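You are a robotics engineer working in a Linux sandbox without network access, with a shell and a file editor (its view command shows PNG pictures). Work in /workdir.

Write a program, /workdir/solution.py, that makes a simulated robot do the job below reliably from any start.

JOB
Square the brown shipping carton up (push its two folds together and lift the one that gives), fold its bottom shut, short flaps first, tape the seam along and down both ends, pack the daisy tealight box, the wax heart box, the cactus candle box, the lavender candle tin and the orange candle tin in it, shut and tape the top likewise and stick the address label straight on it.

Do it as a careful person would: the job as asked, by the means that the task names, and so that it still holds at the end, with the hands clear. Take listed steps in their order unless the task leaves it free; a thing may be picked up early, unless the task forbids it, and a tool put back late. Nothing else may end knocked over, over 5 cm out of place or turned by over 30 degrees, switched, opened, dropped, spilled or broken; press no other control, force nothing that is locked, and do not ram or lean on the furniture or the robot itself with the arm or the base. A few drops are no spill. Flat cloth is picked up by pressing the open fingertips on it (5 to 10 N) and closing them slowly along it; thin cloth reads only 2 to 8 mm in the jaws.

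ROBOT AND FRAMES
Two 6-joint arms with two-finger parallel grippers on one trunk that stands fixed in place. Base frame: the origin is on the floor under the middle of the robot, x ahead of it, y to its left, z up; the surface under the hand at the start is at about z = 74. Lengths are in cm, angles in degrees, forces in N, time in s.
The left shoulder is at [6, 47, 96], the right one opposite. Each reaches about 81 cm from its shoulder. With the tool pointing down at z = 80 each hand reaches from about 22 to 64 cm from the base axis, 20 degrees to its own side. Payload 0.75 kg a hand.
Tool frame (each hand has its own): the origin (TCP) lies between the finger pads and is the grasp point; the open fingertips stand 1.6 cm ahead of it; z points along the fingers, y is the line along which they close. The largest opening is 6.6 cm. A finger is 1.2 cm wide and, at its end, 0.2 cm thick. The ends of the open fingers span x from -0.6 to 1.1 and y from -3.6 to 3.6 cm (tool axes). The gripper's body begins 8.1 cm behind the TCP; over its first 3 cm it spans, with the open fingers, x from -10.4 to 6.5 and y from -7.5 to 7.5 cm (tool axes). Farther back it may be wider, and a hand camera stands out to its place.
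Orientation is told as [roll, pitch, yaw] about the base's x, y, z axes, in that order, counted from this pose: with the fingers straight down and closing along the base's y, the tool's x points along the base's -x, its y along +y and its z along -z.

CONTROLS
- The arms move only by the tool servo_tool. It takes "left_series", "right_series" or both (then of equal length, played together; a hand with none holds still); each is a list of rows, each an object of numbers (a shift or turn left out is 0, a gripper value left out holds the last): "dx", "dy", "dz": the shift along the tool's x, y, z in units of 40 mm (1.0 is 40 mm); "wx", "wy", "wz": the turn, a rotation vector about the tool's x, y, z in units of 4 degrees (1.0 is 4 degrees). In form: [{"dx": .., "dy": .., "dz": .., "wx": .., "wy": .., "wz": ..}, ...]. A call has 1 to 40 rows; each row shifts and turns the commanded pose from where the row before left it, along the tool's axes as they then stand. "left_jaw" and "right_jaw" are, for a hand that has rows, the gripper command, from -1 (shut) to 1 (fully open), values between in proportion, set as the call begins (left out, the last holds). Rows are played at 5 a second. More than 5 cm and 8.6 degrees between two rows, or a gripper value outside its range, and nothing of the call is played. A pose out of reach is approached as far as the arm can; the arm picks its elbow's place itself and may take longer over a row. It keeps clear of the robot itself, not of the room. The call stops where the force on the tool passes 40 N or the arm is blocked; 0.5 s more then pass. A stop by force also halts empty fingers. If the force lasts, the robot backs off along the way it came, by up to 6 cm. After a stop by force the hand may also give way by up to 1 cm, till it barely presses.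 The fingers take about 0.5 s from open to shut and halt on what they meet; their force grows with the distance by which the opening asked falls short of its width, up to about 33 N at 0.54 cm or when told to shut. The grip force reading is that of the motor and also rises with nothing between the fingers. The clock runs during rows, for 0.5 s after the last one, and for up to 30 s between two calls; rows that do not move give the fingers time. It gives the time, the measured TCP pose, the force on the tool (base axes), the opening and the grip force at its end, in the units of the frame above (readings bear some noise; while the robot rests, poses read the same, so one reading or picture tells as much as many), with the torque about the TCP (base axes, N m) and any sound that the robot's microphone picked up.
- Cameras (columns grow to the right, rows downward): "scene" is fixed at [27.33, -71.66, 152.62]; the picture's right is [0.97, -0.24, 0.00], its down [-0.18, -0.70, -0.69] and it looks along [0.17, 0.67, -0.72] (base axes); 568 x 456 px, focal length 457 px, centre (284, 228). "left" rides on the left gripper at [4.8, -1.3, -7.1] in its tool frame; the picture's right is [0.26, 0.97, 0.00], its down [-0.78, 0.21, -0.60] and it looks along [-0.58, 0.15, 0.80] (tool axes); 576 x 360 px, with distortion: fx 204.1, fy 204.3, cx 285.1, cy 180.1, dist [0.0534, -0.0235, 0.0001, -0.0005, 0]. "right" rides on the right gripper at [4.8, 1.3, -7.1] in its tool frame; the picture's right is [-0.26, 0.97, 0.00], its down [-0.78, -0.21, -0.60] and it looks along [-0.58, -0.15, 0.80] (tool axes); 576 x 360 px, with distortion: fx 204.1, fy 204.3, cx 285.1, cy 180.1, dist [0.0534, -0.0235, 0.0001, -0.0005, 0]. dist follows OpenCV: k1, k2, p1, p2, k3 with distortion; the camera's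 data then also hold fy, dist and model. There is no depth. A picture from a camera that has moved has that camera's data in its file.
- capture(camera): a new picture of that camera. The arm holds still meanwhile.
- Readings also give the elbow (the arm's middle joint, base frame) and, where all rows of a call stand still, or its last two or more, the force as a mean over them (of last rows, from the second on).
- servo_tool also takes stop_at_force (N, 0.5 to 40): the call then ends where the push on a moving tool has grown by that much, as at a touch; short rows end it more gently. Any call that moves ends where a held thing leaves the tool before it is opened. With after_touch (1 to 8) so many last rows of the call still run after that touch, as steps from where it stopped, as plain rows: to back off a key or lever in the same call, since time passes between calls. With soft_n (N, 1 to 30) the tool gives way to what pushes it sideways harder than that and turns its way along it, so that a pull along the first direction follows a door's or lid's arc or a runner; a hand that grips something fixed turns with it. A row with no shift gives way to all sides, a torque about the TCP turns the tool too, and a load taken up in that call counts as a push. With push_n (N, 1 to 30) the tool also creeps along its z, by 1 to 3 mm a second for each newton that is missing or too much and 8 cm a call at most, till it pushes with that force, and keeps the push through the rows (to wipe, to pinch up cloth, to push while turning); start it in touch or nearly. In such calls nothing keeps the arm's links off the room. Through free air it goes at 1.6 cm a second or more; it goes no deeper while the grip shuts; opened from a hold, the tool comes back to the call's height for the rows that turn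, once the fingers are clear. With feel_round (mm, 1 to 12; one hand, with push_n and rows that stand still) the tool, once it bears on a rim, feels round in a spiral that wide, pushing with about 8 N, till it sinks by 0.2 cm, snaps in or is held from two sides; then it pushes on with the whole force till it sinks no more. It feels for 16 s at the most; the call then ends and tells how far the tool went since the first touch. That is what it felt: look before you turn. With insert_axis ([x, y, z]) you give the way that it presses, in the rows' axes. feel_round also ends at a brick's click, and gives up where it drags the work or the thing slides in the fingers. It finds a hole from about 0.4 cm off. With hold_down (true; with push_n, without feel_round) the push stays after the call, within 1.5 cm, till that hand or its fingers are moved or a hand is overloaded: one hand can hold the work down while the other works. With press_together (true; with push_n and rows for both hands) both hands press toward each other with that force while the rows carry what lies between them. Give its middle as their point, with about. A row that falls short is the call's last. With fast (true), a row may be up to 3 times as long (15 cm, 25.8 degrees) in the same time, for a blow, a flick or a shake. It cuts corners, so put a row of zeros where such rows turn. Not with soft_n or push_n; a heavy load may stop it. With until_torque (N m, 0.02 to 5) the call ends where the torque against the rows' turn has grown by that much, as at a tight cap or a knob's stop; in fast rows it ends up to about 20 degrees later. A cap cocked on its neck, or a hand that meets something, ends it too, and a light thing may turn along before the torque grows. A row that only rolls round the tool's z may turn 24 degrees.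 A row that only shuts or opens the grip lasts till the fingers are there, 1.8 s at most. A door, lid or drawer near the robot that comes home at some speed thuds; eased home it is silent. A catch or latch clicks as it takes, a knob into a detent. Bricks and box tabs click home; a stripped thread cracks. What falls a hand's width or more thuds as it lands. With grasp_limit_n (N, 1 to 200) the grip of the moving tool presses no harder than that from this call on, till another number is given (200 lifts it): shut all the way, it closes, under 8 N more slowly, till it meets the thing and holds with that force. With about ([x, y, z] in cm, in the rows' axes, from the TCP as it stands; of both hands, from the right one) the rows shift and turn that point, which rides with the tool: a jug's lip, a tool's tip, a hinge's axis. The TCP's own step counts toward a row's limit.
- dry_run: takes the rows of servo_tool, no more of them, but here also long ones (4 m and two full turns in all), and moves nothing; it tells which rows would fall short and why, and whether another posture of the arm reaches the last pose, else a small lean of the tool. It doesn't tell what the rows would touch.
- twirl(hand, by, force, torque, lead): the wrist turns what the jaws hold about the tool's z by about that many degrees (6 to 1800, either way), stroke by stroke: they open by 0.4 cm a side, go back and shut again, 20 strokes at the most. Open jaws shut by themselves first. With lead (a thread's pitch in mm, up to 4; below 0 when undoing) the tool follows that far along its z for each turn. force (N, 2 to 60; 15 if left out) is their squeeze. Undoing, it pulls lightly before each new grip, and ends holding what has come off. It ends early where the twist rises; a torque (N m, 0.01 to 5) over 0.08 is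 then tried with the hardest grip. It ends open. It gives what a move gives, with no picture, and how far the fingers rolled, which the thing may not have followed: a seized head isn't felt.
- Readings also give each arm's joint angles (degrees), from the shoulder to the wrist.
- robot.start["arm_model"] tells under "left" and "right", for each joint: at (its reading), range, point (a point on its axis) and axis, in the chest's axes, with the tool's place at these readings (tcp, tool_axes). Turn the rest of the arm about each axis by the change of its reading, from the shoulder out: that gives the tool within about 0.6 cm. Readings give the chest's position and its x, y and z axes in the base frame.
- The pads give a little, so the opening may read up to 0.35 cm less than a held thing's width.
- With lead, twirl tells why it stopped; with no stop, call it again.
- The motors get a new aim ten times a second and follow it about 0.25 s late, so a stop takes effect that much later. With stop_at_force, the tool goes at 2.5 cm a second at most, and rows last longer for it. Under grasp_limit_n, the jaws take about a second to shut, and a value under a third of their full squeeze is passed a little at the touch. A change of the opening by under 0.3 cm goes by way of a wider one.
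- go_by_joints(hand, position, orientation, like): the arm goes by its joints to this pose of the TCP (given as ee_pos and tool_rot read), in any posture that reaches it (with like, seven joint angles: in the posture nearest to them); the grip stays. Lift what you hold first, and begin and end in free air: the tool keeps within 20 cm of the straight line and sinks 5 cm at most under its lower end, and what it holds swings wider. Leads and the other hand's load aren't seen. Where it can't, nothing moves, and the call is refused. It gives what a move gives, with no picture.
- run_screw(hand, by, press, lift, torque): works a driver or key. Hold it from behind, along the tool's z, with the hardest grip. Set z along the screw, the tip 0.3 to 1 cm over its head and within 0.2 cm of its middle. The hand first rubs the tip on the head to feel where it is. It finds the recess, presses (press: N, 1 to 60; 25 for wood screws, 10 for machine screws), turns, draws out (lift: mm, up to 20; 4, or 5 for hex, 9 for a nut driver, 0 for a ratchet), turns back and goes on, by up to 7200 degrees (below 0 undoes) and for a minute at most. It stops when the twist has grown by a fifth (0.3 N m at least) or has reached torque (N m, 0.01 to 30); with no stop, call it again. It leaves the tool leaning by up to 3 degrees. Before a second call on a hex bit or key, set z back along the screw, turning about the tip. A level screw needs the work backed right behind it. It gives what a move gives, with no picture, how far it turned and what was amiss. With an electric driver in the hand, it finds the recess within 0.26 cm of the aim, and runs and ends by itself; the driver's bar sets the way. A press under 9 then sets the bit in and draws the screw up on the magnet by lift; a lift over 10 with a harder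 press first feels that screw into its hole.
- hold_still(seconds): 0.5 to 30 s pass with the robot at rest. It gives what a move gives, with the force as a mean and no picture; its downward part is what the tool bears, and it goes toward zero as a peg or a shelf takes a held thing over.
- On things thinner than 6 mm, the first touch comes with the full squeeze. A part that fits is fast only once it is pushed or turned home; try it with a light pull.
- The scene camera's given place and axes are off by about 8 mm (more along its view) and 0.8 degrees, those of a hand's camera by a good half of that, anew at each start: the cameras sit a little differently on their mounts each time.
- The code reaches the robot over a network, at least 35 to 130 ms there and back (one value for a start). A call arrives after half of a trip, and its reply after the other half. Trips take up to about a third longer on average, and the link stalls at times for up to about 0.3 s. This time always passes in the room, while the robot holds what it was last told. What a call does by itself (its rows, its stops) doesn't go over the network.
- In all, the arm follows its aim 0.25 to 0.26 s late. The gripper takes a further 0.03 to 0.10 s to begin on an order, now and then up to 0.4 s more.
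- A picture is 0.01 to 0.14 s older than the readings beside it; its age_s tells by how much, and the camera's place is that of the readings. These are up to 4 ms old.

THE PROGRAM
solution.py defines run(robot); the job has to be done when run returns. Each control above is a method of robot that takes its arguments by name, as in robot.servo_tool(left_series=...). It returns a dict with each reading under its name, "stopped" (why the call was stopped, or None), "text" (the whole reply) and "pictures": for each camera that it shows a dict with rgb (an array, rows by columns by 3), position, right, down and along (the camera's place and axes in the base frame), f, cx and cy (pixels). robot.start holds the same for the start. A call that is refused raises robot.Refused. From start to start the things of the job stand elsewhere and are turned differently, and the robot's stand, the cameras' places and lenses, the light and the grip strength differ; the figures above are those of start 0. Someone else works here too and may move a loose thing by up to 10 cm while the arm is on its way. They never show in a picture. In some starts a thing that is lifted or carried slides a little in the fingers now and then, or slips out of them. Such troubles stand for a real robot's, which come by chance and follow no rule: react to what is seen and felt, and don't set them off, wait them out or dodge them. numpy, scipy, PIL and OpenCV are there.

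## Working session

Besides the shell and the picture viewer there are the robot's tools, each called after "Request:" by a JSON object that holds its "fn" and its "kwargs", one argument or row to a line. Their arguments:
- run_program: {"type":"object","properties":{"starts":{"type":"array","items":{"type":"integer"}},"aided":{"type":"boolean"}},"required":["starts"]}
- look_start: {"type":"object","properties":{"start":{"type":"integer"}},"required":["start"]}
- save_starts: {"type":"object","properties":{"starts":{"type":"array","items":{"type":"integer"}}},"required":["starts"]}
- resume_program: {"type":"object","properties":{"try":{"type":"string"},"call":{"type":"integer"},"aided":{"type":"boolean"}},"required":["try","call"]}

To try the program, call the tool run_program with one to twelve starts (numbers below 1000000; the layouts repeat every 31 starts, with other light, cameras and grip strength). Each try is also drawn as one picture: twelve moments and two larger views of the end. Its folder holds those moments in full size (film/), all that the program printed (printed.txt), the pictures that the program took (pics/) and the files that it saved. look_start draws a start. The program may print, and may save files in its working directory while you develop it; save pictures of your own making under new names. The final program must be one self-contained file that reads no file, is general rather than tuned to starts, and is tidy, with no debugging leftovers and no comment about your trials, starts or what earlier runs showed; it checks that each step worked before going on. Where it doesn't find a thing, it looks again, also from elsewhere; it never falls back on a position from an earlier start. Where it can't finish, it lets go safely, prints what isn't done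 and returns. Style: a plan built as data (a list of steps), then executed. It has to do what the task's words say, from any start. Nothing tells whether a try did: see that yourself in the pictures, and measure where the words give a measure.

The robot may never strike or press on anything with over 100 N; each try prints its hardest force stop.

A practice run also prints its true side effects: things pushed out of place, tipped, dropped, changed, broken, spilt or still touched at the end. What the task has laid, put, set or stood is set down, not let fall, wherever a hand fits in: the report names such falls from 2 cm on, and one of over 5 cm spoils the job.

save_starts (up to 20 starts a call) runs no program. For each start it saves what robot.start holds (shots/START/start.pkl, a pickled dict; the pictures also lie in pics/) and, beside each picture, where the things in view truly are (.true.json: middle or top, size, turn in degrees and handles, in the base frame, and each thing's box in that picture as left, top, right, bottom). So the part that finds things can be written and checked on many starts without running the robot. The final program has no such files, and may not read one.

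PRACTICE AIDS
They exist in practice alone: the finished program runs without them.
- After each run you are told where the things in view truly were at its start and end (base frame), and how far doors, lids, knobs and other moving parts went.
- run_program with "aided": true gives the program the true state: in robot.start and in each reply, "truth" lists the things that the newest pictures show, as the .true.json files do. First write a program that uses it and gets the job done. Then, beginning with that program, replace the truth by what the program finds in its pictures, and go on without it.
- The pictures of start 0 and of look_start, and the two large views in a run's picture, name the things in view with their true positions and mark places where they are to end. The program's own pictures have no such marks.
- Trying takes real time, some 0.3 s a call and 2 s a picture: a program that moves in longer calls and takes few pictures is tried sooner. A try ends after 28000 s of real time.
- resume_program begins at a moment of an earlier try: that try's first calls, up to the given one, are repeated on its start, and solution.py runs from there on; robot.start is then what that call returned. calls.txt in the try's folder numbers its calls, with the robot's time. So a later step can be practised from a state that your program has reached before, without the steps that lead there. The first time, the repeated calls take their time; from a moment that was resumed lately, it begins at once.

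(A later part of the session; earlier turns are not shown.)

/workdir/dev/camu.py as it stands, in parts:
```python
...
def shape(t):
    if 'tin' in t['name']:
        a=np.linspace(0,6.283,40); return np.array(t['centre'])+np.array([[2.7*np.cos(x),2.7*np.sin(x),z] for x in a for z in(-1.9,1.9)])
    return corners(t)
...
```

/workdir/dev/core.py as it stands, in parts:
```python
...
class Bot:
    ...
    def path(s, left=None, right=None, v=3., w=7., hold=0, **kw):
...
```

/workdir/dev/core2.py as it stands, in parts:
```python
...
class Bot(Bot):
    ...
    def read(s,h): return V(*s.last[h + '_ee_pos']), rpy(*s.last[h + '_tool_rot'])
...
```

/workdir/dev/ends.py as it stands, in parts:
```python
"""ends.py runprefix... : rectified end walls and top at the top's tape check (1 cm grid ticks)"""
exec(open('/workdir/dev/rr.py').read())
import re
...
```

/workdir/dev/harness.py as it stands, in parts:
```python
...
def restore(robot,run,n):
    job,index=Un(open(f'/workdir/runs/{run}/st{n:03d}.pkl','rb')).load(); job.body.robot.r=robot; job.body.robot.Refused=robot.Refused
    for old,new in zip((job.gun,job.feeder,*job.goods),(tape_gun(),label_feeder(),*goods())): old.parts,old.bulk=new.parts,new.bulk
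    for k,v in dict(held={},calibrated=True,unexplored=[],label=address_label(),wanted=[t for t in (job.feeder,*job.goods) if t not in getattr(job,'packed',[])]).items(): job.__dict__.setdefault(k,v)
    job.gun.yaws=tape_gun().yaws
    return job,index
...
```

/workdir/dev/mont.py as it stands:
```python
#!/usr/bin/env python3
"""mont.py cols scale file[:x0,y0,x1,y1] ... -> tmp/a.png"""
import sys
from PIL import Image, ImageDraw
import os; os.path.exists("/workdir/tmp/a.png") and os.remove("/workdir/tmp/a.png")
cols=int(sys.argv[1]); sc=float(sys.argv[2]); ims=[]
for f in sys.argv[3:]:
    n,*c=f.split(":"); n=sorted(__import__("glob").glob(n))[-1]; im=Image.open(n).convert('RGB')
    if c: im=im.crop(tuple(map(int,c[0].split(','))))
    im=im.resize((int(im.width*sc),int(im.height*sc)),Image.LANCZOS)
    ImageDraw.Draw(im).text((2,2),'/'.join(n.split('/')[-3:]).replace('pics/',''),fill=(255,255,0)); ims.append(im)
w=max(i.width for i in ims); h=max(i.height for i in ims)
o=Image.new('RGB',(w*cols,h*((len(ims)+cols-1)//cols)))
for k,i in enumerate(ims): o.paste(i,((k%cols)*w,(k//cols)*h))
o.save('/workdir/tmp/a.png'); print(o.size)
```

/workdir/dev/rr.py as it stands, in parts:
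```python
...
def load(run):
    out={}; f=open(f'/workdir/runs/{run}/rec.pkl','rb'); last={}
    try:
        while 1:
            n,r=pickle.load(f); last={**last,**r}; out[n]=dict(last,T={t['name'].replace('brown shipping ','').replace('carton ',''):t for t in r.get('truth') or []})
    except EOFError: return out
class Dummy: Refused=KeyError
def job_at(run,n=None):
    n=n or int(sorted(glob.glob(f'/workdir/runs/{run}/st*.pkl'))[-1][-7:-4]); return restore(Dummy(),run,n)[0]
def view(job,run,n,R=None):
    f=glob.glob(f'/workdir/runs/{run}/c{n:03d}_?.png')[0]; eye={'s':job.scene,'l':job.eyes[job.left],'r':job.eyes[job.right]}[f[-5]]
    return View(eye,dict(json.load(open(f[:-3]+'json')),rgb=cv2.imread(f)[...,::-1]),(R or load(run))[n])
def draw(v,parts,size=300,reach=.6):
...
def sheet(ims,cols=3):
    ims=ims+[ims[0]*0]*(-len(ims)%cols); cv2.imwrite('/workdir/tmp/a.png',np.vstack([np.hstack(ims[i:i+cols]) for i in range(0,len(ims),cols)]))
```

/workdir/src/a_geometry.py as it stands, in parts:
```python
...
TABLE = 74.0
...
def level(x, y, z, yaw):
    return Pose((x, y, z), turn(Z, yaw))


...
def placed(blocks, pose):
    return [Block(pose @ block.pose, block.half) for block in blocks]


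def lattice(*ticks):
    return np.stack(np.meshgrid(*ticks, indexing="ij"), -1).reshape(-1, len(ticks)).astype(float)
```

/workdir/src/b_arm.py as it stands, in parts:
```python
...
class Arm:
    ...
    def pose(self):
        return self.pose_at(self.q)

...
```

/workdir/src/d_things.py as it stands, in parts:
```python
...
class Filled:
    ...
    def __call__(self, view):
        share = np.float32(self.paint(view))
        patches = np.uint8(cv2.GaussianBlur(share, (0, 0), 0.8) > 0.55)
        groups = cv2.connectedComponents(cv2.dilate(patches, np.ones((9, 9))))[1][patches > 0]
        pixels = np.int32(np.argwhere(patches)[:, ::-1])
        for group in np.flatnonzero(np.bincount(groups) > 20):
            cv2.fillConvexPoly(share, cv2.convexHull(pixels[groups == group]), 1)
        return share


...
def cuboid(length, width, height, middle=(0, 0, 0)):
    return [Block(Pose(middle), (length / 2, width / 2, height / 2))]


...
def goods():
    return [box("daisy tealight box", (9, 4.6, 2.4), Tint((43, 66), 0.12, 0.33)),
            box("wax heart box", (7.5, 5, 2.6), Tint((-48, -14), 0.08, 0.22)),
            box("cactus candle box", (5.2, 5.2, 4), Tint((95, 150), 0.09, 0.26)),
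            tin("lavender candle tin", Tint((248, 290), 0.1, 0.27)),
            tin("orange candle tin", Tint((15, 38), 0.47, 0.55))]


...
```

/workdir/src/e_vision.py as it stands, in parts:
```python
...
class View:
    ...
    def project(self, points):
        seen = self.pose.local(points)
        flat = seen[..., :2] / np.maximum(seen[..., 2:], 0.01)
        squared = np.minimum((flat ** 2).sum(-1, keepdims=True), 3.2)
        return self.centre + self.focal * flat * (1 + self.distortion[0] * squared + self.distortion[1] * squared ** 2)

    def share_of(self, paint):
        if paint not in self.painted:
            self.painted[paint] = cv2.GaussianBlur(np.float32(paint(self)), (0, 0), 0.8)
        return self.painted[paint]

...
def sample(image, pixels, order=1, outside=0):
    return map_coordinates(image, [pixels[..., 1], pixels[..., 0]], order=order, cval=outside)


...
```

```bash
cd /workdir; cat src/f_job.py; sed -n 1,175p src/i_goods.py
```

```text
# ---------------------------------------------------------------------------------------------------------------------
# What the robot knows of the job, and how it keeps that up to date
# ---------------------------------------------------------------------------------------------------------------------

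FREE_DEPTH = 39.0  # of the table, in front of the leaflet and the supplies
REST_POSTURES = lattice(range(0, 81, 10), (-28,), (112,), (0,), (70,), (0,))


class Job:
    def __init__(self, robot):
        self.body = Body(robot)
        self.left, self.right = self.body.arms
        self.scene = Eye("scene")
        self.eyes = {arm: Eye(arm.name, arm) for arm in self.body.arms}
        self.lookout = vec(*robot.start["pictures"]["scene"]["position"])
        self.edge = find_table_edge(View(self.scene, robot.start["pictures"]["scene"], robot.start))
        self.carton = None
        self.gun, self.feeder, self.label, self.goods = tape_gun(), label_feeder(), address_label(), goods()
        self.wanted = [self.feeder, *self.goods]  # the things that are still to be fetched
        self.held = {}   # for each hand, the thing that it holds
        self.homes = {}  # for each thing that has been picked up, the tool's way down to where it was
        self.unexplored = []  # where the things that have not been found yet may stand
        self.calibrated = False

    def obstacles(self, *without):
        leaflet = Pose((self.edge + FREE_DEPTH, -17, TABLE), turn(Y, 30)) @ Pose((10, 0, 20))
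        fixtures = [TABLE_TOP, PLATFORM, Block(leaflet, (10, 28, 22)),
                    Block(Pose((self.edge + FREE_DEPTH + 14, -85, TABLE)), (15, 21, 22)),
                    Block(Pose((50, -95, TABLE)), (30, 22, 6)), *self.unexplored]
        without = (None, *without, *self.held.values())
        things = [thing for thing in (self.carton, *self.standing()) if thing not in without]
        return [block for block in fixtures if block not in without] + [b for thing in things for b in thing.blocks()]

    def table_spots(self):
        return lattice(np.arange(self.edge + 1, self.edge + FREE_DEPTH + 14, 1.4), np.arange(-70, 36, 1.4), (TABLE,))

    def look(self, *arms, scene=True):
        eyes = [self.scene] * scene + [self.eyes[arm] for arm in arms]
        return [View(eye, self.body.robot.capture(camera=eye.name)["pictures"][eye.name], self.body.reading)
                for eye in eyes]

    def shadow(self, arm, q, target):
        """For a stack of joint angles, the share of a target's surroundings that the arm hides from the scene camera."""
        centres, radii = arm.hull(q, arm.hand_balls(WIDE))
        rays = unit(target + lattice(*[(-12, 0, 12)] * 2, (-4, 8)) - self.lookout)
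        offsets = centres - self.lookout
        aside = (offsets ** 2).sum(-1, keepdims=True) - (offsets @ rays.T) ** 2
        return (aside < (radii[:, None] + 1) ** 2).any(1).mean(1)

    def rest(self, *arms):
        """Fold arms away, out of the scene camera's sight of the work."""
        for arm in arms:
            cost = self.shadow(arm, REST_POSTURES, vec(self.edge + 18, -12, TABLE + 4)) + REST_POSTURES[:, 0] / 1000
            if np.abs(REST_POSTURES[cost.argmin()] - arm.q).max() > 5:
                self.body.travel(arm, REST_POSTURES[cost.argmin()], self.obstacles())

    def outlooks(self, arm, target, distance):
        """Joint angles, and tool attitudes, from which the hand's camera sees a target past its fingers."""
        attitudes = ATTITUDES[ATTITUDES[:, 2, 2] < -0.45][::3]
        q, stretch = arm.solve(target - attitudes @ vec(0.28 * (10 - distance), 0, distance), attitudes)
        kept = np.flatnonzero(arm.comfort(q, stretch) > 1)
        if len(kept):
            kept = kept[self.body.clearance(arm, q[kept], self.obstacles(), WIDE) > 4]
        return q[kept], attitudes[kept]

    def face(self, arm, target, distance=20, swerve=0, side=Z):
        """Turn a hand's camera on a target: from a side of it, and about swerve degrees off the present direction."""
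        for farther in (0, 6, 14, 25):
            q, attitudes = self.outlooks(arm, target, distance + farther)
            if len(q):
                cost = (np.abs(angle_between(attitudes, arm.pose.R) - swerve) / 200 + attitudes[..., 2] @ side
                        + np.abs(q - arm.q).max(1) / 600 + self.shadow(arm, q, target))
                self.body.travel(arm, q[cost.argmin()], self.obstacles())
                if arm.opening != WIDE and not len(arm.load):
                    self.body.set_jaws(arm, WIDE)
                return

    def standing(self):
        return [thing for thing in (self.gun, self.feeder, *self.goods) if thing.pose]

    def screened(self, views, thing):
        """The views, knowing that the other things may hide this one."""
        screens = [block for other in (self.carton, *self.standing()) if other is not thing for block in other.blocks()]
        return [view.past(screens) for view in views]

    def is_gone(self, thing, views):
        """Whether one of the views shows that a thing is not where it is thought to be."""
        blocks, paint = thing.parts[0]
        return any(view.votes(paint, thing.pose(core_of(blocks))).mean() < -0.6 for view in self.screened(views, thing))

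    def confirm(self, thing, arm):
        """A last look with a hand that is about to take a thing."""
        if self.is_gone(thing, self.look(arm, scene=False)):
            raise Trouble(f"the {thing.name} has been moved")

    def find(self, thing, views):
        """Bring the pose of a thing up to date; where the views do not show it, look again from elsewhere."""
        last = thing.pose
        spots = self.table_spots() + thing.height * Z
        spots = spots[gap_to(self.obstacles(TABLE_TOP, thing, *self.unexplored), spots[:, None], 0) > 0.5]
        spots[self.carton.surrounds(spots)] += FLOOR * Z
        sweep = [last.p] * 2 if last else []
        sweep += [vec(self.edge + ahead, y, TABLE) for y in ((-55, -30) if thing is self.gun else (15, -10))
                  for ahead in (12, 30)]
        for attempt, target in enumerate([*sweep, None]):
            near = np.linalg.norm(spots - last.p, axis=1) < 14 if last and attempt < 2 else slice(None)
            if pose := find_thing(self.screened(views, thing), thing, spots[near]):
                thing.pose = pose
                return
            if target is not None:
                arm = self.left if target[1] > -5 and thing is not self.gun else self.right
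                self.face(arm, target, swerve=50)
                views = self.look(arm)
        raise Trouble(f"the {thing.name} is not to be seen")

    def survey_carton(self, swerve=0, outward=0.0):
        """Step back from the carton and measure it with all cameras: from above, or from farther out toward its ends."""
        for change in (swerve, 50, 50):
            for arm in self.body.arms:
                pose = self.carton.pose
                self.face(arm, pose(-4 * arm.sign, 0, 0), 26, change, Z - outward * arm.sign * pose.R[:, 0])
            views = self.look(*self.body.arms)
            if carton := find_carton(views, self.carton):
                self.carton = carton
                return views
        raise Trouble("the carton is not to be seen in the shape that it should have")

    def confirm_carton(self):
        """A last look, with the hands about to touch, to see that the carton is still in its place."""
        views = self.look(*self.body.arms)
        expected, carton = self.carton.pose, find_carton(views, self.carton)
        if not carton:
            raise Trouble("the carton is not to be seen")
        if np.linalg.norm(carton.pose.p - expected.p) > 1.2 or angle_between(carton.pose.R, expected.R) > 5:
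            self.carton = carton
            raise Trouble("the carton has been moved")


def spot_flat_carton(job):
    """Find the flat carton, its bottom flaps toward the robot, with the scene camera."""
    flat = Carton(Pose(R=turn(X, -90)), skew=88)
    views = job.look()
    spots = job.table_spots()[::2] + (flat.resting().pose.p[2] - TABLE) * Z
    rough = search(views, [(flat.blocks(), CARD_BROWN)], spots, range(48, 133, 6))
    job.carton, matched = calibrate([job.scene], views, flat.at(rough @ flat.pose))
    if matched < 0.6:
        raise Trouble("the flat carton is not to be seen")
    return views


def learn_arms(job):
    """Picture the flat carton from many sides with each hand, and learn from that where hands and cameras truly are."""
    job.rest(job.right, job.left)
    views, seen_at = spot_flat_carton(job), job.carton.pose
    job.unexplored = [Block(level(*seen_at(side * 57, 0, 0)[:2], TABLE, seen_at.yaw), (40, 60, 7.6)) for side in SIDES]
    for arm in job.body.arms:
        options = [job.outlooks(arm, seen_at(along, 0, 0), distance) for along in (-8, 8) for distance in (15, 24)]
        q, attitudes = (np.concatenate(column) for column in zip(*options))
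        chosen = [np.abs(q[:, 5]).argmin()]
        while len(chosen) < 7:
            chosen.append(np.min([angle_between(attitudes, attitudes[index]) + 0.3 * np.abs(q - q[index])[:, :5].sum(1)
                                  for index in chosen], 0).argmax())
        while chosen:
            chosen.sort(key=lambda index: np.abs(q[index] - arm.q).max())
            job.body.travel(arm, q[chosen.pop(0)], job.obstacles(), WIDE)
            views += job.look(arm, scene=False)
        job.rest(arm)
    spot_flat_carton(job)
    if np.linalg.norm(job.carton.pose(12, 0, 0) - seen_at(12, 0, 0)) > 0.6:
        raise Trouble("the carton has been moved")
    job.carton, matched = calibrate([job.scene, *job.eyes.values()], views, job.carton)
    job.edge = find_table_edge(views[0])
    for arm in job.body.arms:
        job.body.anchor(arm)
    log('   cal', round(matched, 2), job.edge, *(np.r_[a.zero_error, a.base_error].round(1) for a in job.body.arms))
    if matched < 0.75:
        raise Trouble("the pictures of the carton do not agree")
    job.calibrated = True


def survey_table(job):
    """Find the tape gun, the label feeder and the goods."""
    job.face(job.right, vec(job.edge + 20, -52, TABLE))
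    job.find(job.gun, job.look(job.right))
    job.rest(job.right)
    views = job.look()
    for ahead in (14, 30) if job.wanted else ():
        job.face(job.left, vec(job.edge + ahead, 14, TABLE), 22, swerve=40)
        views += job.look(job.left, scene=False)
    for thing in job.wanted:
        job.find(thing, views)
    job.unexplored = []


# ---------------------------------------------------------------------------------------------------------------------
# Packing and labelling
# ---------------------------------------------------------------------------------------------------------------------

ANY_LEAN = (0, 10, -10, 20, -20, 30, 40)


@dataclass
class Berth:
    """A good's place in the carton, and how the hand gets there between the walls."""
    landing: tuple  # x and y at which it comes down past the goods that are in already
    resting: tuple  # x and y at which it is set down
    home: tuple     # x and y to which it is then pushed
    heading: float  # toward which the fingers lean, from the carton's x
    leans: tuple    # of the fingers: the first for setting it down, any of them for picking it up


def hover_over(job, arm, thing, hover, opening):
    """Bring a hand to a pose near a thing, and measure the thing afresh from there."""
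    job.body.travel(arm, hover, job.obstacles(), opening)
    views, expected = job.look(arm, scene=False), marks_on(thing.blocks())
    if not job.is_gone(thing, views):
        thing.pose = find_thing(job.screened(views, thing), thing, around(thing.pose.p, 3.6)) or thing.pose
        if cdist(marks_on(thing.blocks()), expected).min(1).max() < 1.6:
            return
    raise Trouble(f"the {thing.name} has been moved")


def release(job, arm, *way_out, opening=WIDE, speed=8):
    job.body.set_jaws(arm, opening, 0.6)
    del job.held[arm]
    arm.load = arm.load[:0]
    job.body.move(arm, *way_out, speed=speed)
    job.body.anchor(arm)


def leaning(headings, lean):
    """Attitudes with level jaws and the fingers leaning toward the headings."""
    return turn(Z, headings) @ turn(Y, -lean) @ POINTING_DOWN


def grasp_place(good, middles, attitudes):
    return middles + good.height / 2 * Z - attitudes @ vec(0.45, 0, 0.6)


def grasp_headings(good, yaw):
    return yaw + np.arange(0, 360, max(good.yaws.stop, 15))


def grasp_ease(job, arm, good, middles, attitudes):
    """How easily a hand comes down on a good, for stacks of places of the good and attitudes of the hand."""
    places, obstacles = grasp_place(good, middles, attitudes), job.obstacles(good, TABLE_TOP)
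    ease, q = job.body.ease(arm, places, attitudes, obstacles, WIDE)
    for height in (4.5, 9):
        fit = ease > 0
        ease[fit] = np.minimum(ease[fit], job.body.ease(arm, places[fit] + height * Z, attitudes[fit], obstacles, WIDE)[0])
    return np.minimum(ease, AMPLE) - np.abs(q[:, 5]) / 600


def best_grasp(job, arm, good, leans):
    """The ease, lean and attitude of the best grasp on a good where it stands."""
    options = [(lean, axes) for lean in leans for axes in leaning(grasp_headings(good, good.pose.yaw), lean)]
    leans, attitudes = map(np.array, zip(*options))
    ease = grasp_ease(job, arm, good, good.pose.p, attitudes)
    best = (ease - np.abs(leans) / 80).argmax()
    return ease[best], leans[best], attitudes[best]


def pick_up(job, arm, good, leans):
    """Take a good off the table; returns the lean at which it is held."""
    body = job.body
    e, lean, axes = best_grasp(job, arm, good, leans)
    log('   grasp', arm.name, good.name[:6], good.pose.p[:2].round(), round(e, 1), lean)
    hover_over(job, arm, good, Pose(grasp_place(good, good.pose.p, axes) + 9 * Z, axes), WIDE)
    axes = min(leaning(grasp_headings(good, good.pose.yaw), lean), key=lambda option: angle_between(option, arm.pose.R))
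    pose = Pose(grasp_place(good, good.pose.p, axes), axes)
    body.settle(arm, pose.shifted((good.height / 2 + 2) * Z), speed=8)
    job.confirm(good, arm)
    body.move(arm, pose, speed=2.5)
    dbg(job, ('good', good, arm, 'down', lean), False)
    if body.lag(arm)[2] > 0.8:
        raise Trouble(f"a finger has come down on the {good.name}")
    body.set_jaws(arm, 0, 0.6)
    if body.width(arm) < 3.5:
        body.set_jaws(arm, WIDE)
        raise Trouble(f"the hand has missed the {good.name}")
    job.held[arm], job.homes[good], arm.opening = good, [pose.shifted(7 * Z), pose], body.width(arm)
    corners = pose.local(marks_on(good.blocks())[::5])
    arm.load = np.c_[corners, np.full(len(corners), 0.3)]
    body.move(arm, pose.shifted(7 * Z), speed=8)
    body.anchor(arm)
    return lean


def shift_good(job, arm, good, merit):
    """Move a good to the best of the free spots on the table; merit rates stacks of middles and yaws like an ease."""
    body = job.body
    job.rest(body.other(arm))
    lean = best_grasp(job, arm, good, ANY_LEAN)[1]
    spots = lattice(np.arange(job.edge + 5, 62, 1.5), np.arange(-8, 28, 1.5), (good.pose.p[2],))
    spots = spots[gap_to(job.obstacles(good, TABLE_TOP), spots[:, None], 0) > 3]
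    middles, yaws = np.repeat(spots, 24, 0), np.tile(np.arange(0, 360, 15), len(spots))
    outline = marks_on(good.bulk)[::3] @ np.swapaxes(turn(Z, yaws), 1, 2)
    room = gap_to(job.obstacles(good, TABLE_TOP), middles[:, None] + outline, 0.5)
    ease = np.minimum(room, grasp_ease(job, arm, good, middles, leaning(yaws, lean)))
    middles, yaws, ease = (values[ease >= min(ease.max(), 0.2)] for values in (middles, yaws, ease))
    worth = merit(middles, yaws)
    best = (np.minimum(ease, worth) + 0.1 * (ease + worth)).argmax()
    log('   spot', middles[best], yaws[best], ease[best].round(1), worth[best].round(1))
    axes = leaning(yaws[best], pick_up(job, arm, good, (lean,)))
    pose = Pose(grasp_place(good, middles[best], axes), axes)
    body.travel(arm, pose.shifted(6 * Z), job.obstacles(good))
    body.move(arm, pose.shifted(1.5 * Z), pose, speed=4)
    good.pose = level(*middles[best], yaws[best])
    release(job, arm, pose.shifted(9 * Z))


def hand_over(job, good, leans):
    """With the left hand, move a good to where the right hand can take it."""
    def taking(middles, yaws):
        return np.max([grasp_ease(job, job.right, good, middles, leaning(yaws + swing, max(leans)))
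                       for swing in range(0, 360, max(good.yaws.stop, 45))], 0)

    job.rest(job.left)
    shift_good(job, job.left, good, taking)
    job.rest(job.left)


def make_room(job):
    """Move aside the goods that stand where the left hand will push the flat carton, or where the carton will stand."""
    zones = [Block(place_for(job, *place), (END + 2, HALF_WIDTH + 2.5, 9)) for place in (WORKING_PLACE, PACKING_PLACE)]
    zones.append(Block(place_for(job, *PACKING_PLACE), (END + 7, HALF_WIDTH + 9, 9)))
    if job.carton.flat:
        zones += room_for_squaring(squaring_place(job))
    for good in sorted(job.goods, key=lambda good: -good.pose.p[1]):
        def aside(middles, yaws):
            outline = middles[:, None] + marks_on(good.bulk)[::3] @ np.swapaxes(turn(Z, yaws), 1, 2)
            room = np.minimum(gap_to(zones, outline, 0), gap_to(job.obstacles(good, TABLE_TOP), outline, 1.5))
            return np.minimum(room, AMPLE) - np.abs(middles[:, 1] - 20) / 20

        if gap_to(zones, marks_on(good.blocks()), 0) < 0:
            job.rest(job.left, job.right)
            ease, arm = max(((best_grasp(job, arm, good, ANY_LEAN)[0], arm) for arm in job.body.arms),
                            key=lambda option: min(option[0], 0.5))
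            if ease > 0:
                shift_good(job, arm, good, aside)


def lower_in(job, good, berth, lean):
    """Lower the good in the right hand, which holds it at a lean, into the carton until it bears on something."""
    body, right, pose = job.body, job.right, job.carton.pose
    axes = leaning(pose.yaw + berth.heading, berth.leans[0])
    middle = TABLE + FLOOR + good.height

    def over(spot, height):
        height += 2.5 * sin(abs(lean - berth.leans[0]))
        return Pose(grasp_place(good, vec(*pose(*spot, 0)[:2], middle + height), axes), axes)

    entry = (0, 0.7 * berth.landing[1])
    body.travel(right, over(entry, 13), job.obstacles(good))
    job.confirm_carton()
    body.move(right, over(entry, 6.5), speed=8)
    body.settle(right, over(berth.landing, 4.8), 0.25)
    for spot, height in ((berth.landing, 3), (berth.resting, 2.8), (berth.resting, 1.3), (berth.resting, 0)):
        body.move(right, over(spot, height), speed=3)
        if body.lag(right)[2] > 0.8:
            break
    dbg(job, ('good', good, right, f'in {height}', 0))
    good.pose = level(*pose(*spot, 0)[:2], middle, pose.yaw + berth.heading)
    release(job, right, over(spot, height + 2.5), over(entry, 6.5), over(entry, 15),
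            opening=min(body.width(right) + 1, WIDE))


def push_home(job, good, berth):
    """If a good in the carton is off its place, push it there with the shut fingers; tells whether it was pushed.
```

```bash
cd /workdir; ls shots/20 shots/20/pics; cat shots/20/pics/000_scene.true.json | python3 -c "
import json,sys
d=json.load(sys.stdin)
for t in (d if isinstance(d,list) else d.get('things',d)): print(t)
" | cut -c1-260; python3 dev/mont.py 4 0.62 $(for i in 0 1 2 3 5 8 10 12 14 17 20 24; do echo shots/$i/pics/000_scene.png; done)
```

```text
shots/20:
pics
start.pkl

shots/20/pics:
000_left.json
000_left.png
000_left.true.json
000_right.json
000_right.png
000_right.true.json
000_scene.json
000_scene.png
000_scene.true.json
{'name': 'brown shipping carton', 'centre': [37.3, -20.1, 74.2], 'size': [24.0, 10.1, 0.4], 'yaw': -65.0, 'tilt': 0, 'foot_top_z': [74.0, 74.3]}
{'name': 'daisy tealight box', 'centre': [39.7, 14.1, 75.2], 'size': [9.0, 4.6, 2.4], 'yaw': -81.0, 'tilt': 0, 'foot_top_z': [74.0, 76.4], 'box': [174, 168, 211, 202]}
{'name': 'brown shipping carton inside', 'top': [33.2, -22.0, 82.8], 'size': [22.8, 15.8], 'yaw': -65.0}
{'name': 'wax heart box', 'centre': [29.7, 13.4, 75.3], 'size': [7.5, 5.0, 2.6], 'yaw': 89.0, 'tilt': 0, 'foot_top_z': [74.0, 76.6], 'box': [135, 182, 167, 216]}
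{'name': 'cactus candle box', 'centre': [31.8, 1.3, 76.0], 'size': [5.2, 5.2, 4.0], 'yaw': 94.0, 'tilt': 0, 'foot_top_z': [74.0, 78.0], 'box': [157, 208, 192, 244]}
{'name': 'lavender candle tin', 'centre': [45.3, 2.0, 75.9], 'size': [5.4, 5.4, 3.8], 'yaw': 132.0, 'tilt': 0, 'foot_top_z': [74.0, 77.8], 'box': [221, 191, 246, 220]}
{'name': 'orange candle tin', 'centre': [48.6, 14.5, 75.9], 'size': [5.4, 5.4, 3.8], 'yaw': -14.0, 'tilt': 0, 'foot_top_z': [74.0, 77.8], 'box': [215, 158, 239, 184]}
{'name': 'address label', 'centre': [60.1, 4.8, 81.5], 'size': [7.6, 11.4, 0.0], 'yaw': -126.0, 'tilt': 0, 'foot_top_z': [81.4, 81.6], 'box': [262, 152, 316, 170]}
{'name': 'brown shipping carton back wall', 'centre': [44.4, -35.5, 75.2], 'moves': 'turns', 'axis': [-0.91, -0.42, 0.0], 'pivot': [49.4, -46.4, 75.0], 'now': 178.0, 'shut_open': [90.0, 0.0], 'box': [238, 285, 386, 398]}
{'name': 'brown shipping carton back top flap', 'centre': [52.9, -31.6, 75.2], 'handles': [[56.0, -30.2, 75.2]], 'moves': 'turns', 'axis': [-0.42, 0.91, 0.0], 'pivot': [49.0, -33.4, 75.2], 'now': 0.0, 'shut_open': [90.0, 0.0], 'box': [277, 260, 410, 353]}
{'name': 'brown shipping carton front top flap', 'centre': [45.8, -16.2, 74.2], 'handles': [[48.9, -14.7, 74.2]], 'moves': 'turns', 'axis': [0.42, -0.91, 0.0], 'pivot': [41.8, -18.0, 74.2], 'now': 0.0, 'shut_open': [90.0, 0.0], 'box': [248, 231, 302, 286]}
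{'name': 'brown shipping carton left wall', 'centre': [35.8, -16.9, 74.9], 'moves': 'turns', 'axis': [-0.91, -0.42, 0.0], 'pivot': [39.3, -24.7, 75.0], 'now': 2.0, 'shut_open': [90.0, 0.0], 'box': [175, 249, 274, 318]}
{'name': 'brown shipping carton left top flap', 'centre': [43.9, -13.2, 74.9], 'handles': [[47.1, -11.7, 74.9]], 'moves': 'turns', 'axis': [-0.42, 0.91, -0.03], 'pivot': [40.0, -15.0, 74.9], 'now': 0.0, 'shut_open': [90.0, 0.0], 'box': [212, 227, 301, 286]}
{'name': 'brown shipping carton right wall', 'centre': [45.9, -38.8, 74.5], 'moves': 'turns', 'axis': [-0.91, -0.42, 0.0], 'pivot': [42.3, -31.0, 74.3], 'now': 2.0, 'shut_open': [90.0, 0.0], 'box': [352, 358, 384, 397]}
{'name': 'brown shipping carton back bottom flap', 'centre': [35.9, -39.5, 75.2], 'handles': [[34.3, -44.5, 75.2]], 'moves': 'turns', 'axis': [0.42, -0.91, 0.0], 'pivot': [39.8, -37.7, 75.2], 'now': 0.0, 'shut_open': [90.0, 0.0], 'box': [204, 320, 348, 438]}
{'name': 'brown shipping carton front bottom flap', 'centre': [28.7, -24.1, 74.2], 'handles': [[23.9, -22.0, 74.2]], 'moves': 'turns', 'axis': [-0.42, 0.91, 0.0], 'pivot': [32.7, -22.2, 74.2], 'now': 0.0, 'shut_open': [90.0, 0.0], 'box': [141, 305, 237, 377]}
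(1408, 846)
```

View /workdir/tmp/a.png

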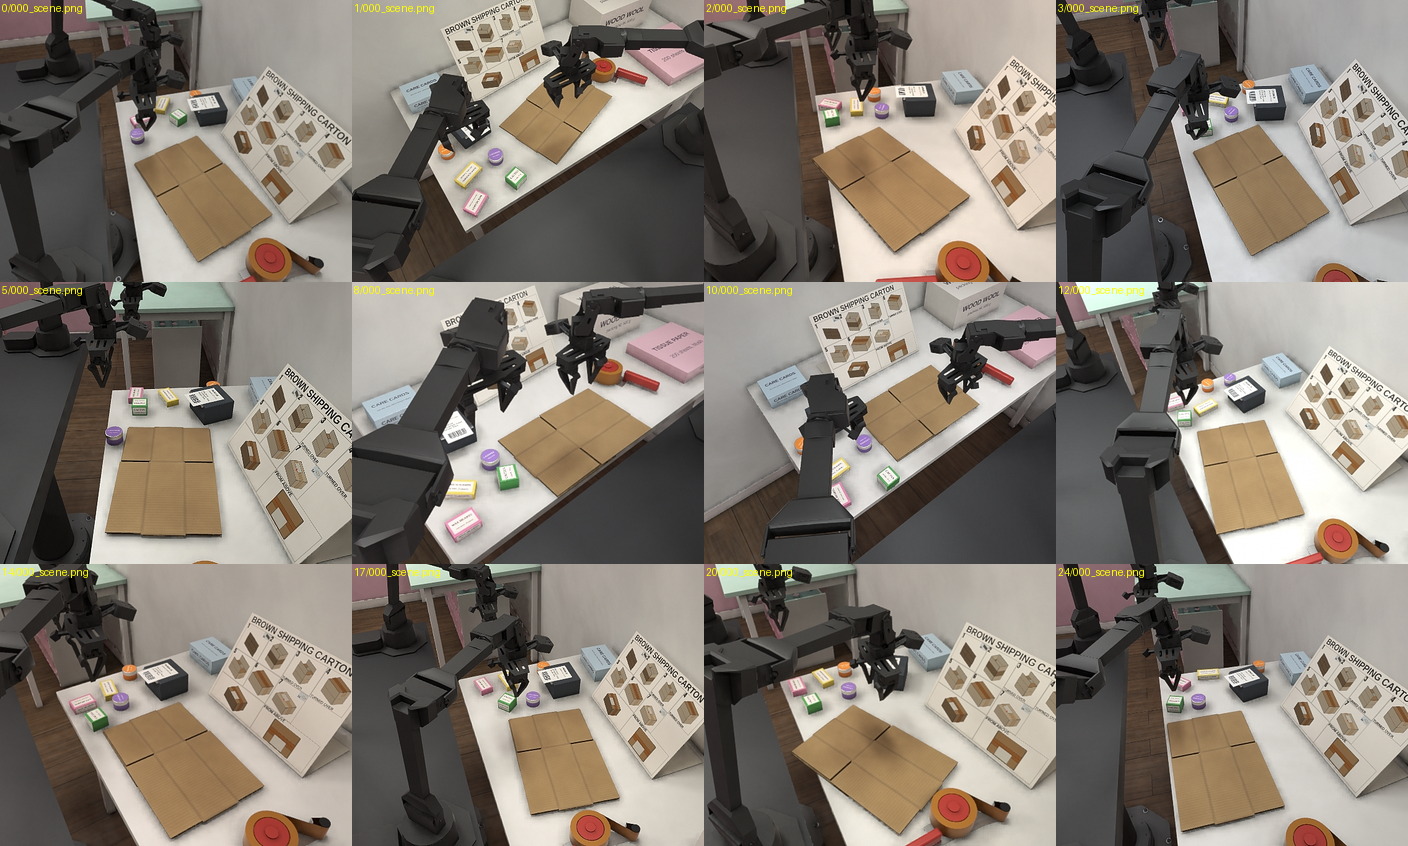

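```bash
cd /workdir; cat dev/rr.py; cat dev/harness.py | head -120; ls runs/080_start51/pics | head -60 | tr '\n' ' '
```

```text
"""offline helpers: load(run) -> dict n->reading ; job_at(run,n)"""
import sys,os,glob,pickle; sys.dont_write_bytecode=True
os.makedirs('/workdir/tmp/off',exist_ok=True); os.chdir('/workdir/tmp/off')
for f in sorted(glob.glob('/workdir/src/*.py'))+['/workdir/dev/harness.py']: exec(compile(open(f).read(),f,'exec'))
log=print
def load(run):
    out={}; f=open(f'/workdir/runs/{run}/rec.pkl','rb'); last={}
    try:
        while 1:
            n,r=pickle.load(f); last={**last,**r}; out[n]=dict(last,T={t['name'].replace('brown shipping ','').replace('carton ',''):t for t in r.get('truth') or []})
    except EOFError: return out
class Dummy: Refused=KeyError
def job_at(run,n=None):
    n=n or int(sorted(glob.glob(f'/workdir/runs/{run}/st*.pkl'))[-1][-7:-4]); return restore(Dummy(),run,n)[0]
def view(job,run,n,R=None):
    f=glob.glob(f'/workdir/runs/{run}/c{n:03d}_?.png')[0]; eye={'s':job.scene,'l':job.eyes[job.left],'r':job.eyes[job.right]}[f[-5]]
    return View(eye,dict(json.load(open(f[:-3]+'json')),rgb=cv2.imread(f)[...,::-1]),(R or load(run))[n])
def draw(v,parts,size=300,reach=.6):
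    hsv=cv2.merge([v.hue,v.saturation,v.value]); im=np.clip(cv2.cvtColor(hsv,cv2.COLOR_HSV2BGR)*215,0,255)
    m=np.dstack([v.hidden*120.,v.share_of(parts[0][1])*255,v.share_of(parts[0][1])*255]); P=np.concatenate([v.project(marks_on(b)) for b,_ in parts])
    P=np.clip(P,0,im.shape[1::-1]); c=(P.min(0)+P.max(0))/2; k=size/((P.max(0)-P.min(0)).max()*1.2+20); A=np.c_[np.eye(2)*k,size/2-c*k]
    im,m=[cv2.warpAffine(np.uint8(i),A,(size,size)) for i in(im,m)]
    for b,p in parts:
        o=Outline(v,b,p,reach)
        for q in v.project(marks_on(b)): cv2.circle(im,tuple(np.int32(np.clip(q*k+A[:,2],-9,9999)).tolist()),0,(255,0,0),-1)
        for q in o.edges: cv2.circle(m,tuple(np.int32(q*k+A[:,2]).tolist()),1,(0,0,255),-1)
    return np.hstack([im,m])
def sheet(ims,cols=3):
    ims=ims+[ims[0]*0]*(-len(ims)%cols); cv2.imwrite('/workdir/tmp/a.png',np.vstack([np.hstack(ims[i:i+cols]) for i in range(0,len(ims),cols)]))


# ======================= development harness =======================
from scipy.optimize import least_squares
import pickle, json, os, sys, time, traceback, types
np.set_printoptions(precision=2, suppress=True, linewidth=200)
RESUME=None; UNTIL=99; FROM=None; HOOK=None; STOP_ON_TROUBLE=False
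def log(*a):
    with open('log.txt','a') as f: print(*a,file=f)
class Spy:
    def __init__(s,robot): s.r=robot; s.start=robot.start; s.n=0; s.T={}; s.Refused=robot.Refused; s.note(robot.start)
    def __getstate__(s): return {k:v for k,v in s.__dict__.items() if k not in('r','start','Refused')}
    def note(s,r):
        for t in r.get('truth') or []: s.T[t['name'].replace('brown shipping ','').replace('carton ','')]=dict(t,n=s.n)
        extra=[l[:250] for l in r.get('text','').split('\n') if l and not l.startswith(('left_','right_','clock','chest','left joints','right joints','truth','stops so far')) and l.replace('rip','').strip(' ,.')!='heard:']
        if extra and 'clock' in r and extra!=['heard: snap'] and not r.get('stopped'): log('  TEXT',s.n,extra)
        with open('rec.pkl','ab') as f: pickle.dump((s.n,{k:v for k,v in r.items() if k not in('pictures','text','arm_model')}),f)
        return r
    def servo_tool(s,**k): s.n+=1; return s.note(dict(s.r.servo_tool(**k),sent=(s.n,k)))
    def hold_still(s,**k): s.n+=1; return s.note(s.r.hold_still(**k))
    def capture(s,camera):
        s.n+=1
        r=s.note(s.r.capture(camera=camera)); p=r['pictures'][camera]; cv2.imwrite(f'c{s.n:03d}_{camera[0]}.png',p['rgb'][...,::-1])
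        json.dump({k:(v.tolist() if hasattr(v,'tolist') else v) for k,v in p.items() if k!='rgb'},open(f'c{s.n:03d}_{camera[0]}.json','w')); return r
class Pk(pickle.Pickler):
    def persistent_id(s,o): return o.__name__ if isinstance(o,(type,types.FunctionType)) and globals().get(o.__name__) is o and o.__module__==Pose.__module__ else None
class Un(pickle.Unpickler):
    def persistent_load(s,n): return globals()[n]
def mark(job,index):
    b=job.body; b.reading={k:v for k,v in b.reading.items() if k not in('pictures','truth')}
    with open(f'st{b.robot.n:03d}.pkl','wb') as f: Pk(f).dump((job,index))
    log(f'== mark {b.robot.n} t={b.reading.get("clock")} cpu={time.process_time():.0f} next {index}: {PLAN[index].what if index<len(PLAN) else "END"}')
def restore(robot,run,n):
    job,index=Un(open(f'/workdir/runs/{run}/st{n:03d}.pkl','rb')).load(); job.body.robot.r=robot; job.body.robot.Refused=robot.Refused
    for old,new in zip((job.gun,job.feeder,*job.goods),(tape_gun(),label_feeder(),*goods())): old.parts,old.bulk=new.parts,new.bulk
    for k,v in dict(held={},calibrated=True,unexplored=[],label=address_label(),wanted=[t for t in (job.feeder,*job.goods) if t not in getattr(job,'packed',[])]).items(): job.__dict__.setdefault(k,v)
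    job.gun.yaws=tape_gun().yaws
    return job,index
def tcarton(job):
    """truth in the frame of the believed carton"""
    T=job.body.robot.T; n=job.body.robot.n; o=''
    if job.carton and 'carton' in T and T['carton']['n']==n:
        t=T['carton']; c=vec(*t['centre']); w=min((job.carton.wall(i).p for i in(2,3)),key=lambda p:np.linalg.norm(p-c))
        o+=f" d={((c-w)@turn(Z,job.carton.pose.yaw)).round(1)} dyaw={wrap(t['yaw']-job.carton.pose.yaw,180):.0f} tilt {t['tilt']}"
    T={k:t for k,t in T.items() if t['n']==n}
    o+=''.join(f" {k[0]}W {T[k]['now']:.0f}" for k in('left wall','right wall') if k in T)
    for e in('bottom','top'): o+=f' {e[0].upper()}:'+','.join(f"{T[f'{k} {e} flap']['now']:.0f}" if f'{k} {e} flap' in T else '?' for k in('left','right','front','back'))
    return o
def moved(job):
    t=job.body.robot.T.get('carton'); now=np.r_[t['centre'],t['yaw']/5]; last=getattr(job,'_last',now*0)
    if np.abs(now-last).max()<.45: return ''
    job._last=now; return tcarton(job).split(' tilt')[0]
def tgun(job,guess):
    t=job.body.robot.T.get('red tape gun')
    if not t or t['n']!=job.body.robot.n: return None
    c=vec(*t['centre']); h=vec(*t['handles'][0]); f=lambda x:from_rotvec(x)@guess.R
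    x=least_squares(lambda x:np.r_[(f(x)@vec(9.33,1.78,0)-(c-h))/.05,(np.degrees(np.arccos(f(x)[2,2]))-t['tilt'])/.4*(t['tilt']>5),x*.05,(x@guess.R[:,0])*.7],np.zeros(3)).x
    return Pose(h,f(x))
def dbg(job,tag,picture=True):
    b=job.body; T=b.robot.T
    if picture: b.robot.capture(camera='scene')
    o=f'#{b.robot.n} '
    if isinstance(tag,str): log(o+tag+tcarton(job),'lag',*(b.lag(a).round(1) for a in b.arms))
    elif tag[0]=='mark': log('   state'+tcarton(job)+tthings(job)*(tag[1]==2)); mark(job,tag[1])
    elif tag[0]=='trouble':
        log(o+'!!TROUBLE',str(tag[1]).split(': the force on')[0],'/'.join(f.name for f in traceback.extract_tb(tag[1].__traceback__)[1:]),tcarton(job))
        if STOP_ON_TROUBLE: raise KeyboardInterrupt
    elif tag[0]=='tape':
        g0=b.tool(job.right)@tag[1].inverse(); g=tgun(job,g0); P=job.carton.pose
        lean=lambda g:round(atan2(-g.R[:,0]@P.R[:,0],-g.R[2,0]))
        log(o+'tape',np.round(tag[2],1) if not isinstance(tag[2],str) else tag[2],'est',P.local(g0(ROLLER)).round(1),lean(g0),*(('true',P.local(g(ROLLER)).round(1),lean(g)) if g else ()),'rips',b.heard.count('rip'),'SNAP'*('snap' in b.heard),moved(job))
    elif tag[0]=='hang':
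        tool=b.tool(job.right); g=tgun(job,tool@GUN_HANG.inverse())
        if g: d=GUN_HANG.inverse()@g.inverse()@tool; log(o+'hang',d.p.round(1),to_rotvec(d.R).round(),b.reading['right_finger_force'])
    elif tag[0]=='good':
        _,good,arm,what,lean=tag; t=T.get(good.name)
        if t and t['n']==b.robot.n:
            c=vec(*t['centre']); log(o+what,good.name[:6],arm.name[0],lean,'in tool',b.tool(arm).local(c).round(1),'in carton',job.carton.pose.local(c).round(1),'yaw',round(wrap(t['yaw']-job.carton.pose.yaw,180)),'tilt',t['tilt'],'w',b.width(arm),'lag',b.lag(arm).round(1),moved(job))
        else: log(o+what,good.name[:6],arm.name[0],lean,'unseen','w',b.width(arm),'lag',b.lag(arm).round(1))
def tthings(job):
    T=job.body.robot.T; o=''
    for th,k in [(job.gun,'red tape gun'),(job.feeder,'address label')]+[(g,g.name) for g in job.goods]:
        if th.pose and k in T:
            t=T[k]; d=vec(*(t['handles'][0] if th is job.gun else t['centre']))-th.pose.p; dy=wrap(t['yaw']-th.pose.yaw,90)*(len(th.yaws)>1)
            if np.abs(d).max()>.35 or abs(dy)>3: o+=f' {th.name[:6]} {d.round(1)} {dy:.0f}'
    return o
def run(robot):
    t0=time.time(); globals()['print']=lambda *a,**k:__import__('builtins').print(*a,**k) if k else None
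    try:
        if RESUME: job,first=restore(robot,*RESUME)
        else: job,first=Job(Spy(robot)),0
        if HOOK: HOOK(job)
        undone=execute(job,PLAN[:UNTIL],first if FROM is None else FROM)
        log('FAILED '+undone[0].what if undone else 'FINISHED')
    except KeyboardInterrupt: pass
    except Exception as e: log('ABORT',repr(e),[(f.name,f.line[:70]) for f in traceback.extract_tb(e.__traceback__)[-4:]])
    log('wall',round(time.time()-t0),'cpu',round(time.process_time()))
000_left.json 000_left.png 000_right.json 000_right.png 000_scene.json 000_scene.png 004_scene.json 004_scene.png 007_left.json 007_left.png 009_left.json 009_left.png 012_left.json 012_left.png 015_left.json 015_left.png 018_left.json 018_left.png 021_left.json 021_left.png 023_left.json 023_left.png 028_right.json 028_right.png 031_right.json 031_right.png 034_right.json 034_right.png 036_right.json 036_right.png 039_right.json 039_right.png 042_right.json 042_right.png 045_right.json 045_right.png 047_scene.json 047_scene.png 050_scene.json 050_scene.png 051_right.json 051_right.png 053_scene.json 053_scene.png 055_left.json 055_left.png 058_left.json 058_left.png 063_left.json 063_left.png 067_left.json 067_left.png 080_left.json 080_left.png 082_left.json 082_left.png 083_scene.json 083_scene.png 087_scene.json 087_scene.png 
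```

```bash
cd /workdir; cat > tmp/edge.py <<'EOF'
exec(open('/workdir/dev/rr.py').read())
log=lambda *a:None
def edge_of_table(views, ticks, lines):
    """lines: (ticks, n, 3) from outside inward"""
    rise = sum(np.clip(np.diff(sample(view.share_of(paper), view.project(lines), outside=np.nan), axis=0), 0, None) for view in views[:0]) 
    rise = np.nansum([np.clip(np.diff(sample(view.share_of(paper), view.project(lines), outside=np.nan), axis=0), 0, None) for view in views],(0,2))
    r=np.convolve(rise, np.ones(3), "same")/lines.shape[1]
    b=r.argmax(); o=r.copy(); o[max(b-6,0):b+7]=0
    return ticks[b], round(r[b],2), ticks[o.argmax()], round(o.max(),2)
ims=[]
for run in sorted(glob.glob('/workdir/runs/07[89]*')+glob.glob('/workdir/runs/080*')):
    run=os.path.basename(run); R=load(run)
    sts=sorted(int(f[-7:-4]) for f in glob.glob(f'/workdir/runs/{run}/st*.pkl'))
    idx={n:restore(Dummy(),run,n)[1] for n in sts[:5]}
    a=[n for n in idx if idx[n]==1][-1]; b=[n for n in idx if idx[n]==2][0]
    job=job_at(run,b)
    fs=[f for f in sorted(glob.glob(f'/workdir/runs/{run}/c???_?.png')) if a<int(f[-9:-6])<=b]
    vs=[view(job,run,int(f[-9:-6]),R) for f in fs if f[-5]!='r'][1:4]
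    ticks=np.arange(50,5,-0.25)
    lines=lattice(ticks,np.arange(job.edge+2,job.edge+45,1.0),(TABLE,))[:,[1,0,2]].reshape(len(ticks),-1,3)
    print(run,job.edge,edge_of_table(vs,ticks,lines),[edge_of_table([v],ticks,lines)[0] for v in vs],'maxgood',max(g.pose.p[1] for g in job.goods).round(1))
EOF
python3 tmp/edge.py | sed 's/np.float64//g; s/np.float32//g'
```

```text
Traceback (most recent call last):
  File "/workdir/tmp/edge.py", line 15, in <module>
    a=[n for n in idx if idx[n]==1][-1]; b=[n for n in idx if idx[n]==2][0]
                                           ~~~~~~~~~~~~~~~~~~~~~~~~~~~~~^^^
IndexError: list index out of range
```

```bash
cd /workdir; sed -i 's/    a=\[n for n in idx if idx\[n\]==1\]\[-1\]; b=.*/    a=[n for n in idx if idx[n]==1][-1]; b=[n for n in idx if idx[n]>=2][0]/' tmp/edge.py; python3 tmp/edge.py | sed 's/np.float64//g; s/np.float32//g'
```

```text
078_start34 29.25 ((36.5), (0.9), (16.0), (0.35)) [(36.5), (36.25), (10.75)] maxgood 30.8
078_start35 24.5 ((31.5), (1.55), (20.5), (0.37)) [(31.5), (31.5), (31.5)] maxgood 26.9
078_start36 29.5 ((26.25), (1.32), (11.25), (0.17)) [(26.5), (26.25), (26.25)] maxgood 21.5
078_start37 24.25 ((31.25), (1.67), (14.75), (0.36)) [(31.5), (31.25), (31.25)] maxgood 24.6
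078_start38 24.5 ((31.0), (1.47), (20.25), (0.24)) [(31.5), (31.0), (31.0)] maxgood 26.6
078_start39 25.5 ((31.5), (1.35), (15.25), (0.25)) [(31.5), (31.5), (31.5)] maxgood 24.7
078_start41 29.25 ((35.75), (1.31), (10.0), (0.43)) [(36.0), (35.75), (35.75)] maxgood 30.9
078_start43 24.5 ((31.25), (1.66), (11.5), (0.33)) [(31.25), (31.25), (31.0)] maxgood 26.2
079_start36 29.25 ((26.25), (1.32), (11.25), (0.16)) [(26.5), (26.25), (26.25)] maxgood 21.5
079_start37 24.0 ((31.25), (1.68), (14.75), (0.36)) [(31.5), (31.25), (31.25)] maxgood 24.6
079_start38 24.5 ((31.0), (1.48), (20.25), (0.24)) [(31.5), (31.0), (31.0)] maxgood 26.6
079_start41 29.25 ((35.75), (1.31), (10.0), (0.42)) [(36.0), (35.75), (35.75)] maxgood 30.9
079_start44 24.25 ((31.0), (1.52), (22.0), (0.29)) [(31.25), (31.0), (31.0)] maxgood 24.3
079_start45 29.5 ((26.5), (1.35), (10.25), (0.43)) [(26.5), (26.25), (26.25)] maxgood 21.0
079_start46 24.5 ((31.5), (1.6), (14.0), (0.43)) [(31.5), (31.5), (31.5)] maxgood 27.1
079_start47 24.75 ((31.0), (1.43), (26.75), (0.25)) [(31.0), (31.0), (31.0)] maxgood 26.7
080_start38 24.5 ((31.0), (1.49), (20.25), (0.25)) [(31.5), (31.0), (31.0)] maxgood 26.6
080_start41 29.25 ((35.75), (1.32), (10.25), (0.43)) [(36.0), (35.75), (35.75)] maxgood 30.9
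080_start45 29.5 ((26.25), (1.34), (10.25), (0.42)) [(26.5), (26.25), (26.25)] maxgood 21.0
080_start46 24.5 ((31.5), (1.6), (14.0), (0.44)) [(31.5), (31.5), (31.5)] maxgood 27.0
080_start48 24.75 ((27.0), (1.35), (22.0), (0.26)) [(27.25), (27.25), (27.0)] maxgood 20.2
080_start49 24.75 ((26.5), (1.58), (23.0), (0.27)) [(26.5), (26.5), (26.5)] maxgood 25.4
080_start50 29.25 ((36.25), (1.4), (8.75), (0.32)) [(36.25), (36.25), (36.0)] maxgood 29.1
080_start51 25.25 ((21.5), (1.95), (10.25), (0.23)) [(21.75), (21.5), (21.5)] maxgood 14.8
```

```bash
cd /workdir; dev/lg 080_start41 | tail -22 | cut -c1-200; cat > tmp/t.py <<'EOF'
exec(open('/workdir/dev/rr.py').read())
run='080_start41'; R=load(run); job=job_at(run)
g=job.goods[4]; print(g.pose.p)
ims=[]
ns=[int(f[-9:-6]) for f in sorted(glob.glob(f'/workdir/runs/{run}/c???_?.png')) if int(f[-9:-6])>=546][:6]
print(ns)
for n in ns:
    v=view(job,run,n,R)
    ims.append(draw(v,[(placed(b,level(59.6,30.8,75.9,0)),p) for b,p in g.parts]+[(cuboid(16,16,.1,(59.6,30.8,74)),paper)],size=260))
sheet(ims,2)
EOF
python3 tmp/t.py
```

```text
 carton 0 [40.4 -20.9] 103 0 [0 -1 -51 -46] 0.05 0.84
 find tape g [41.5 -50] 15 [0.08 0.06 0.44] 0.99 1.0
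 find label [60.7 17.6] 0 [0.04 0.03 0.38] 0.82 1.0
 find orange [59.6 30.5] 0 [0.07 0.08 0] 0.84 1.0
 spot [34.25 5.5 75.9] 300 1.5 1.5
 grasp left orange [60 30] 1.4 0
 find orange [60.9 28.4] 0 [0.08 0.26 0] 0.58 0.73
#567 !!TROUBLE the orange candle tin has been moved pack/hand_over/shift_good/pick_up/hover_over d=[0.4 -0.4 -0] dyaw=0 tilt 90 lW 88 rW 88 B:?,?,?,? T:0,0,-47,-51
 carton 0 [40.3 -20.9] 103 0 [-0 -1 -51 -46] 0.05 0.85
 find tape g [41.5 -50] 15 [0.08 0.06 0.43] 1.0 1.0
 find label [60.7 17.6] 0 [0.04 0.03 0.38] 0.82 1.0
 find orange [59.6 30.5] 0 [0.07 0.08 0] 0.85 1.0
 spot [34.25 5.5 75.9] 300 1.5 1.5
 grasp left orange [60 30] 1.4 0
 find orange [60.8 28.9] 0 [0.08 0.22 0] 0.62 0.81
#585 !!TROUBLE the orange candle tin has been moved pack/hand_over/shift_good/pick_up/hover_over d=[0.3 -0.4 -0] dyaw=0 tilt 90 lW 88 rW 88 B:?,?,?,? T:0,0,-47,-51
 carton 0 [40.3 -20.9] 103 0 [-1 -1 -51 -46] 0.04 0.84
 find tape g [41.6 -50] 15 [0.08 0.07 0.45] 0.99 1.0
 find label [60.7 17.6] 0 [0.04 0.03 0.38] 0.82 1.0
 find orange [59.6 30.5] 0 [0.07 0.08 0] 0.83 1.0
FAILED pack the orange candle tin
wall 1369 cpu 87
[59.7  30.67 75.9 ]
[548, 549, 552, 553, 554, 556]
```

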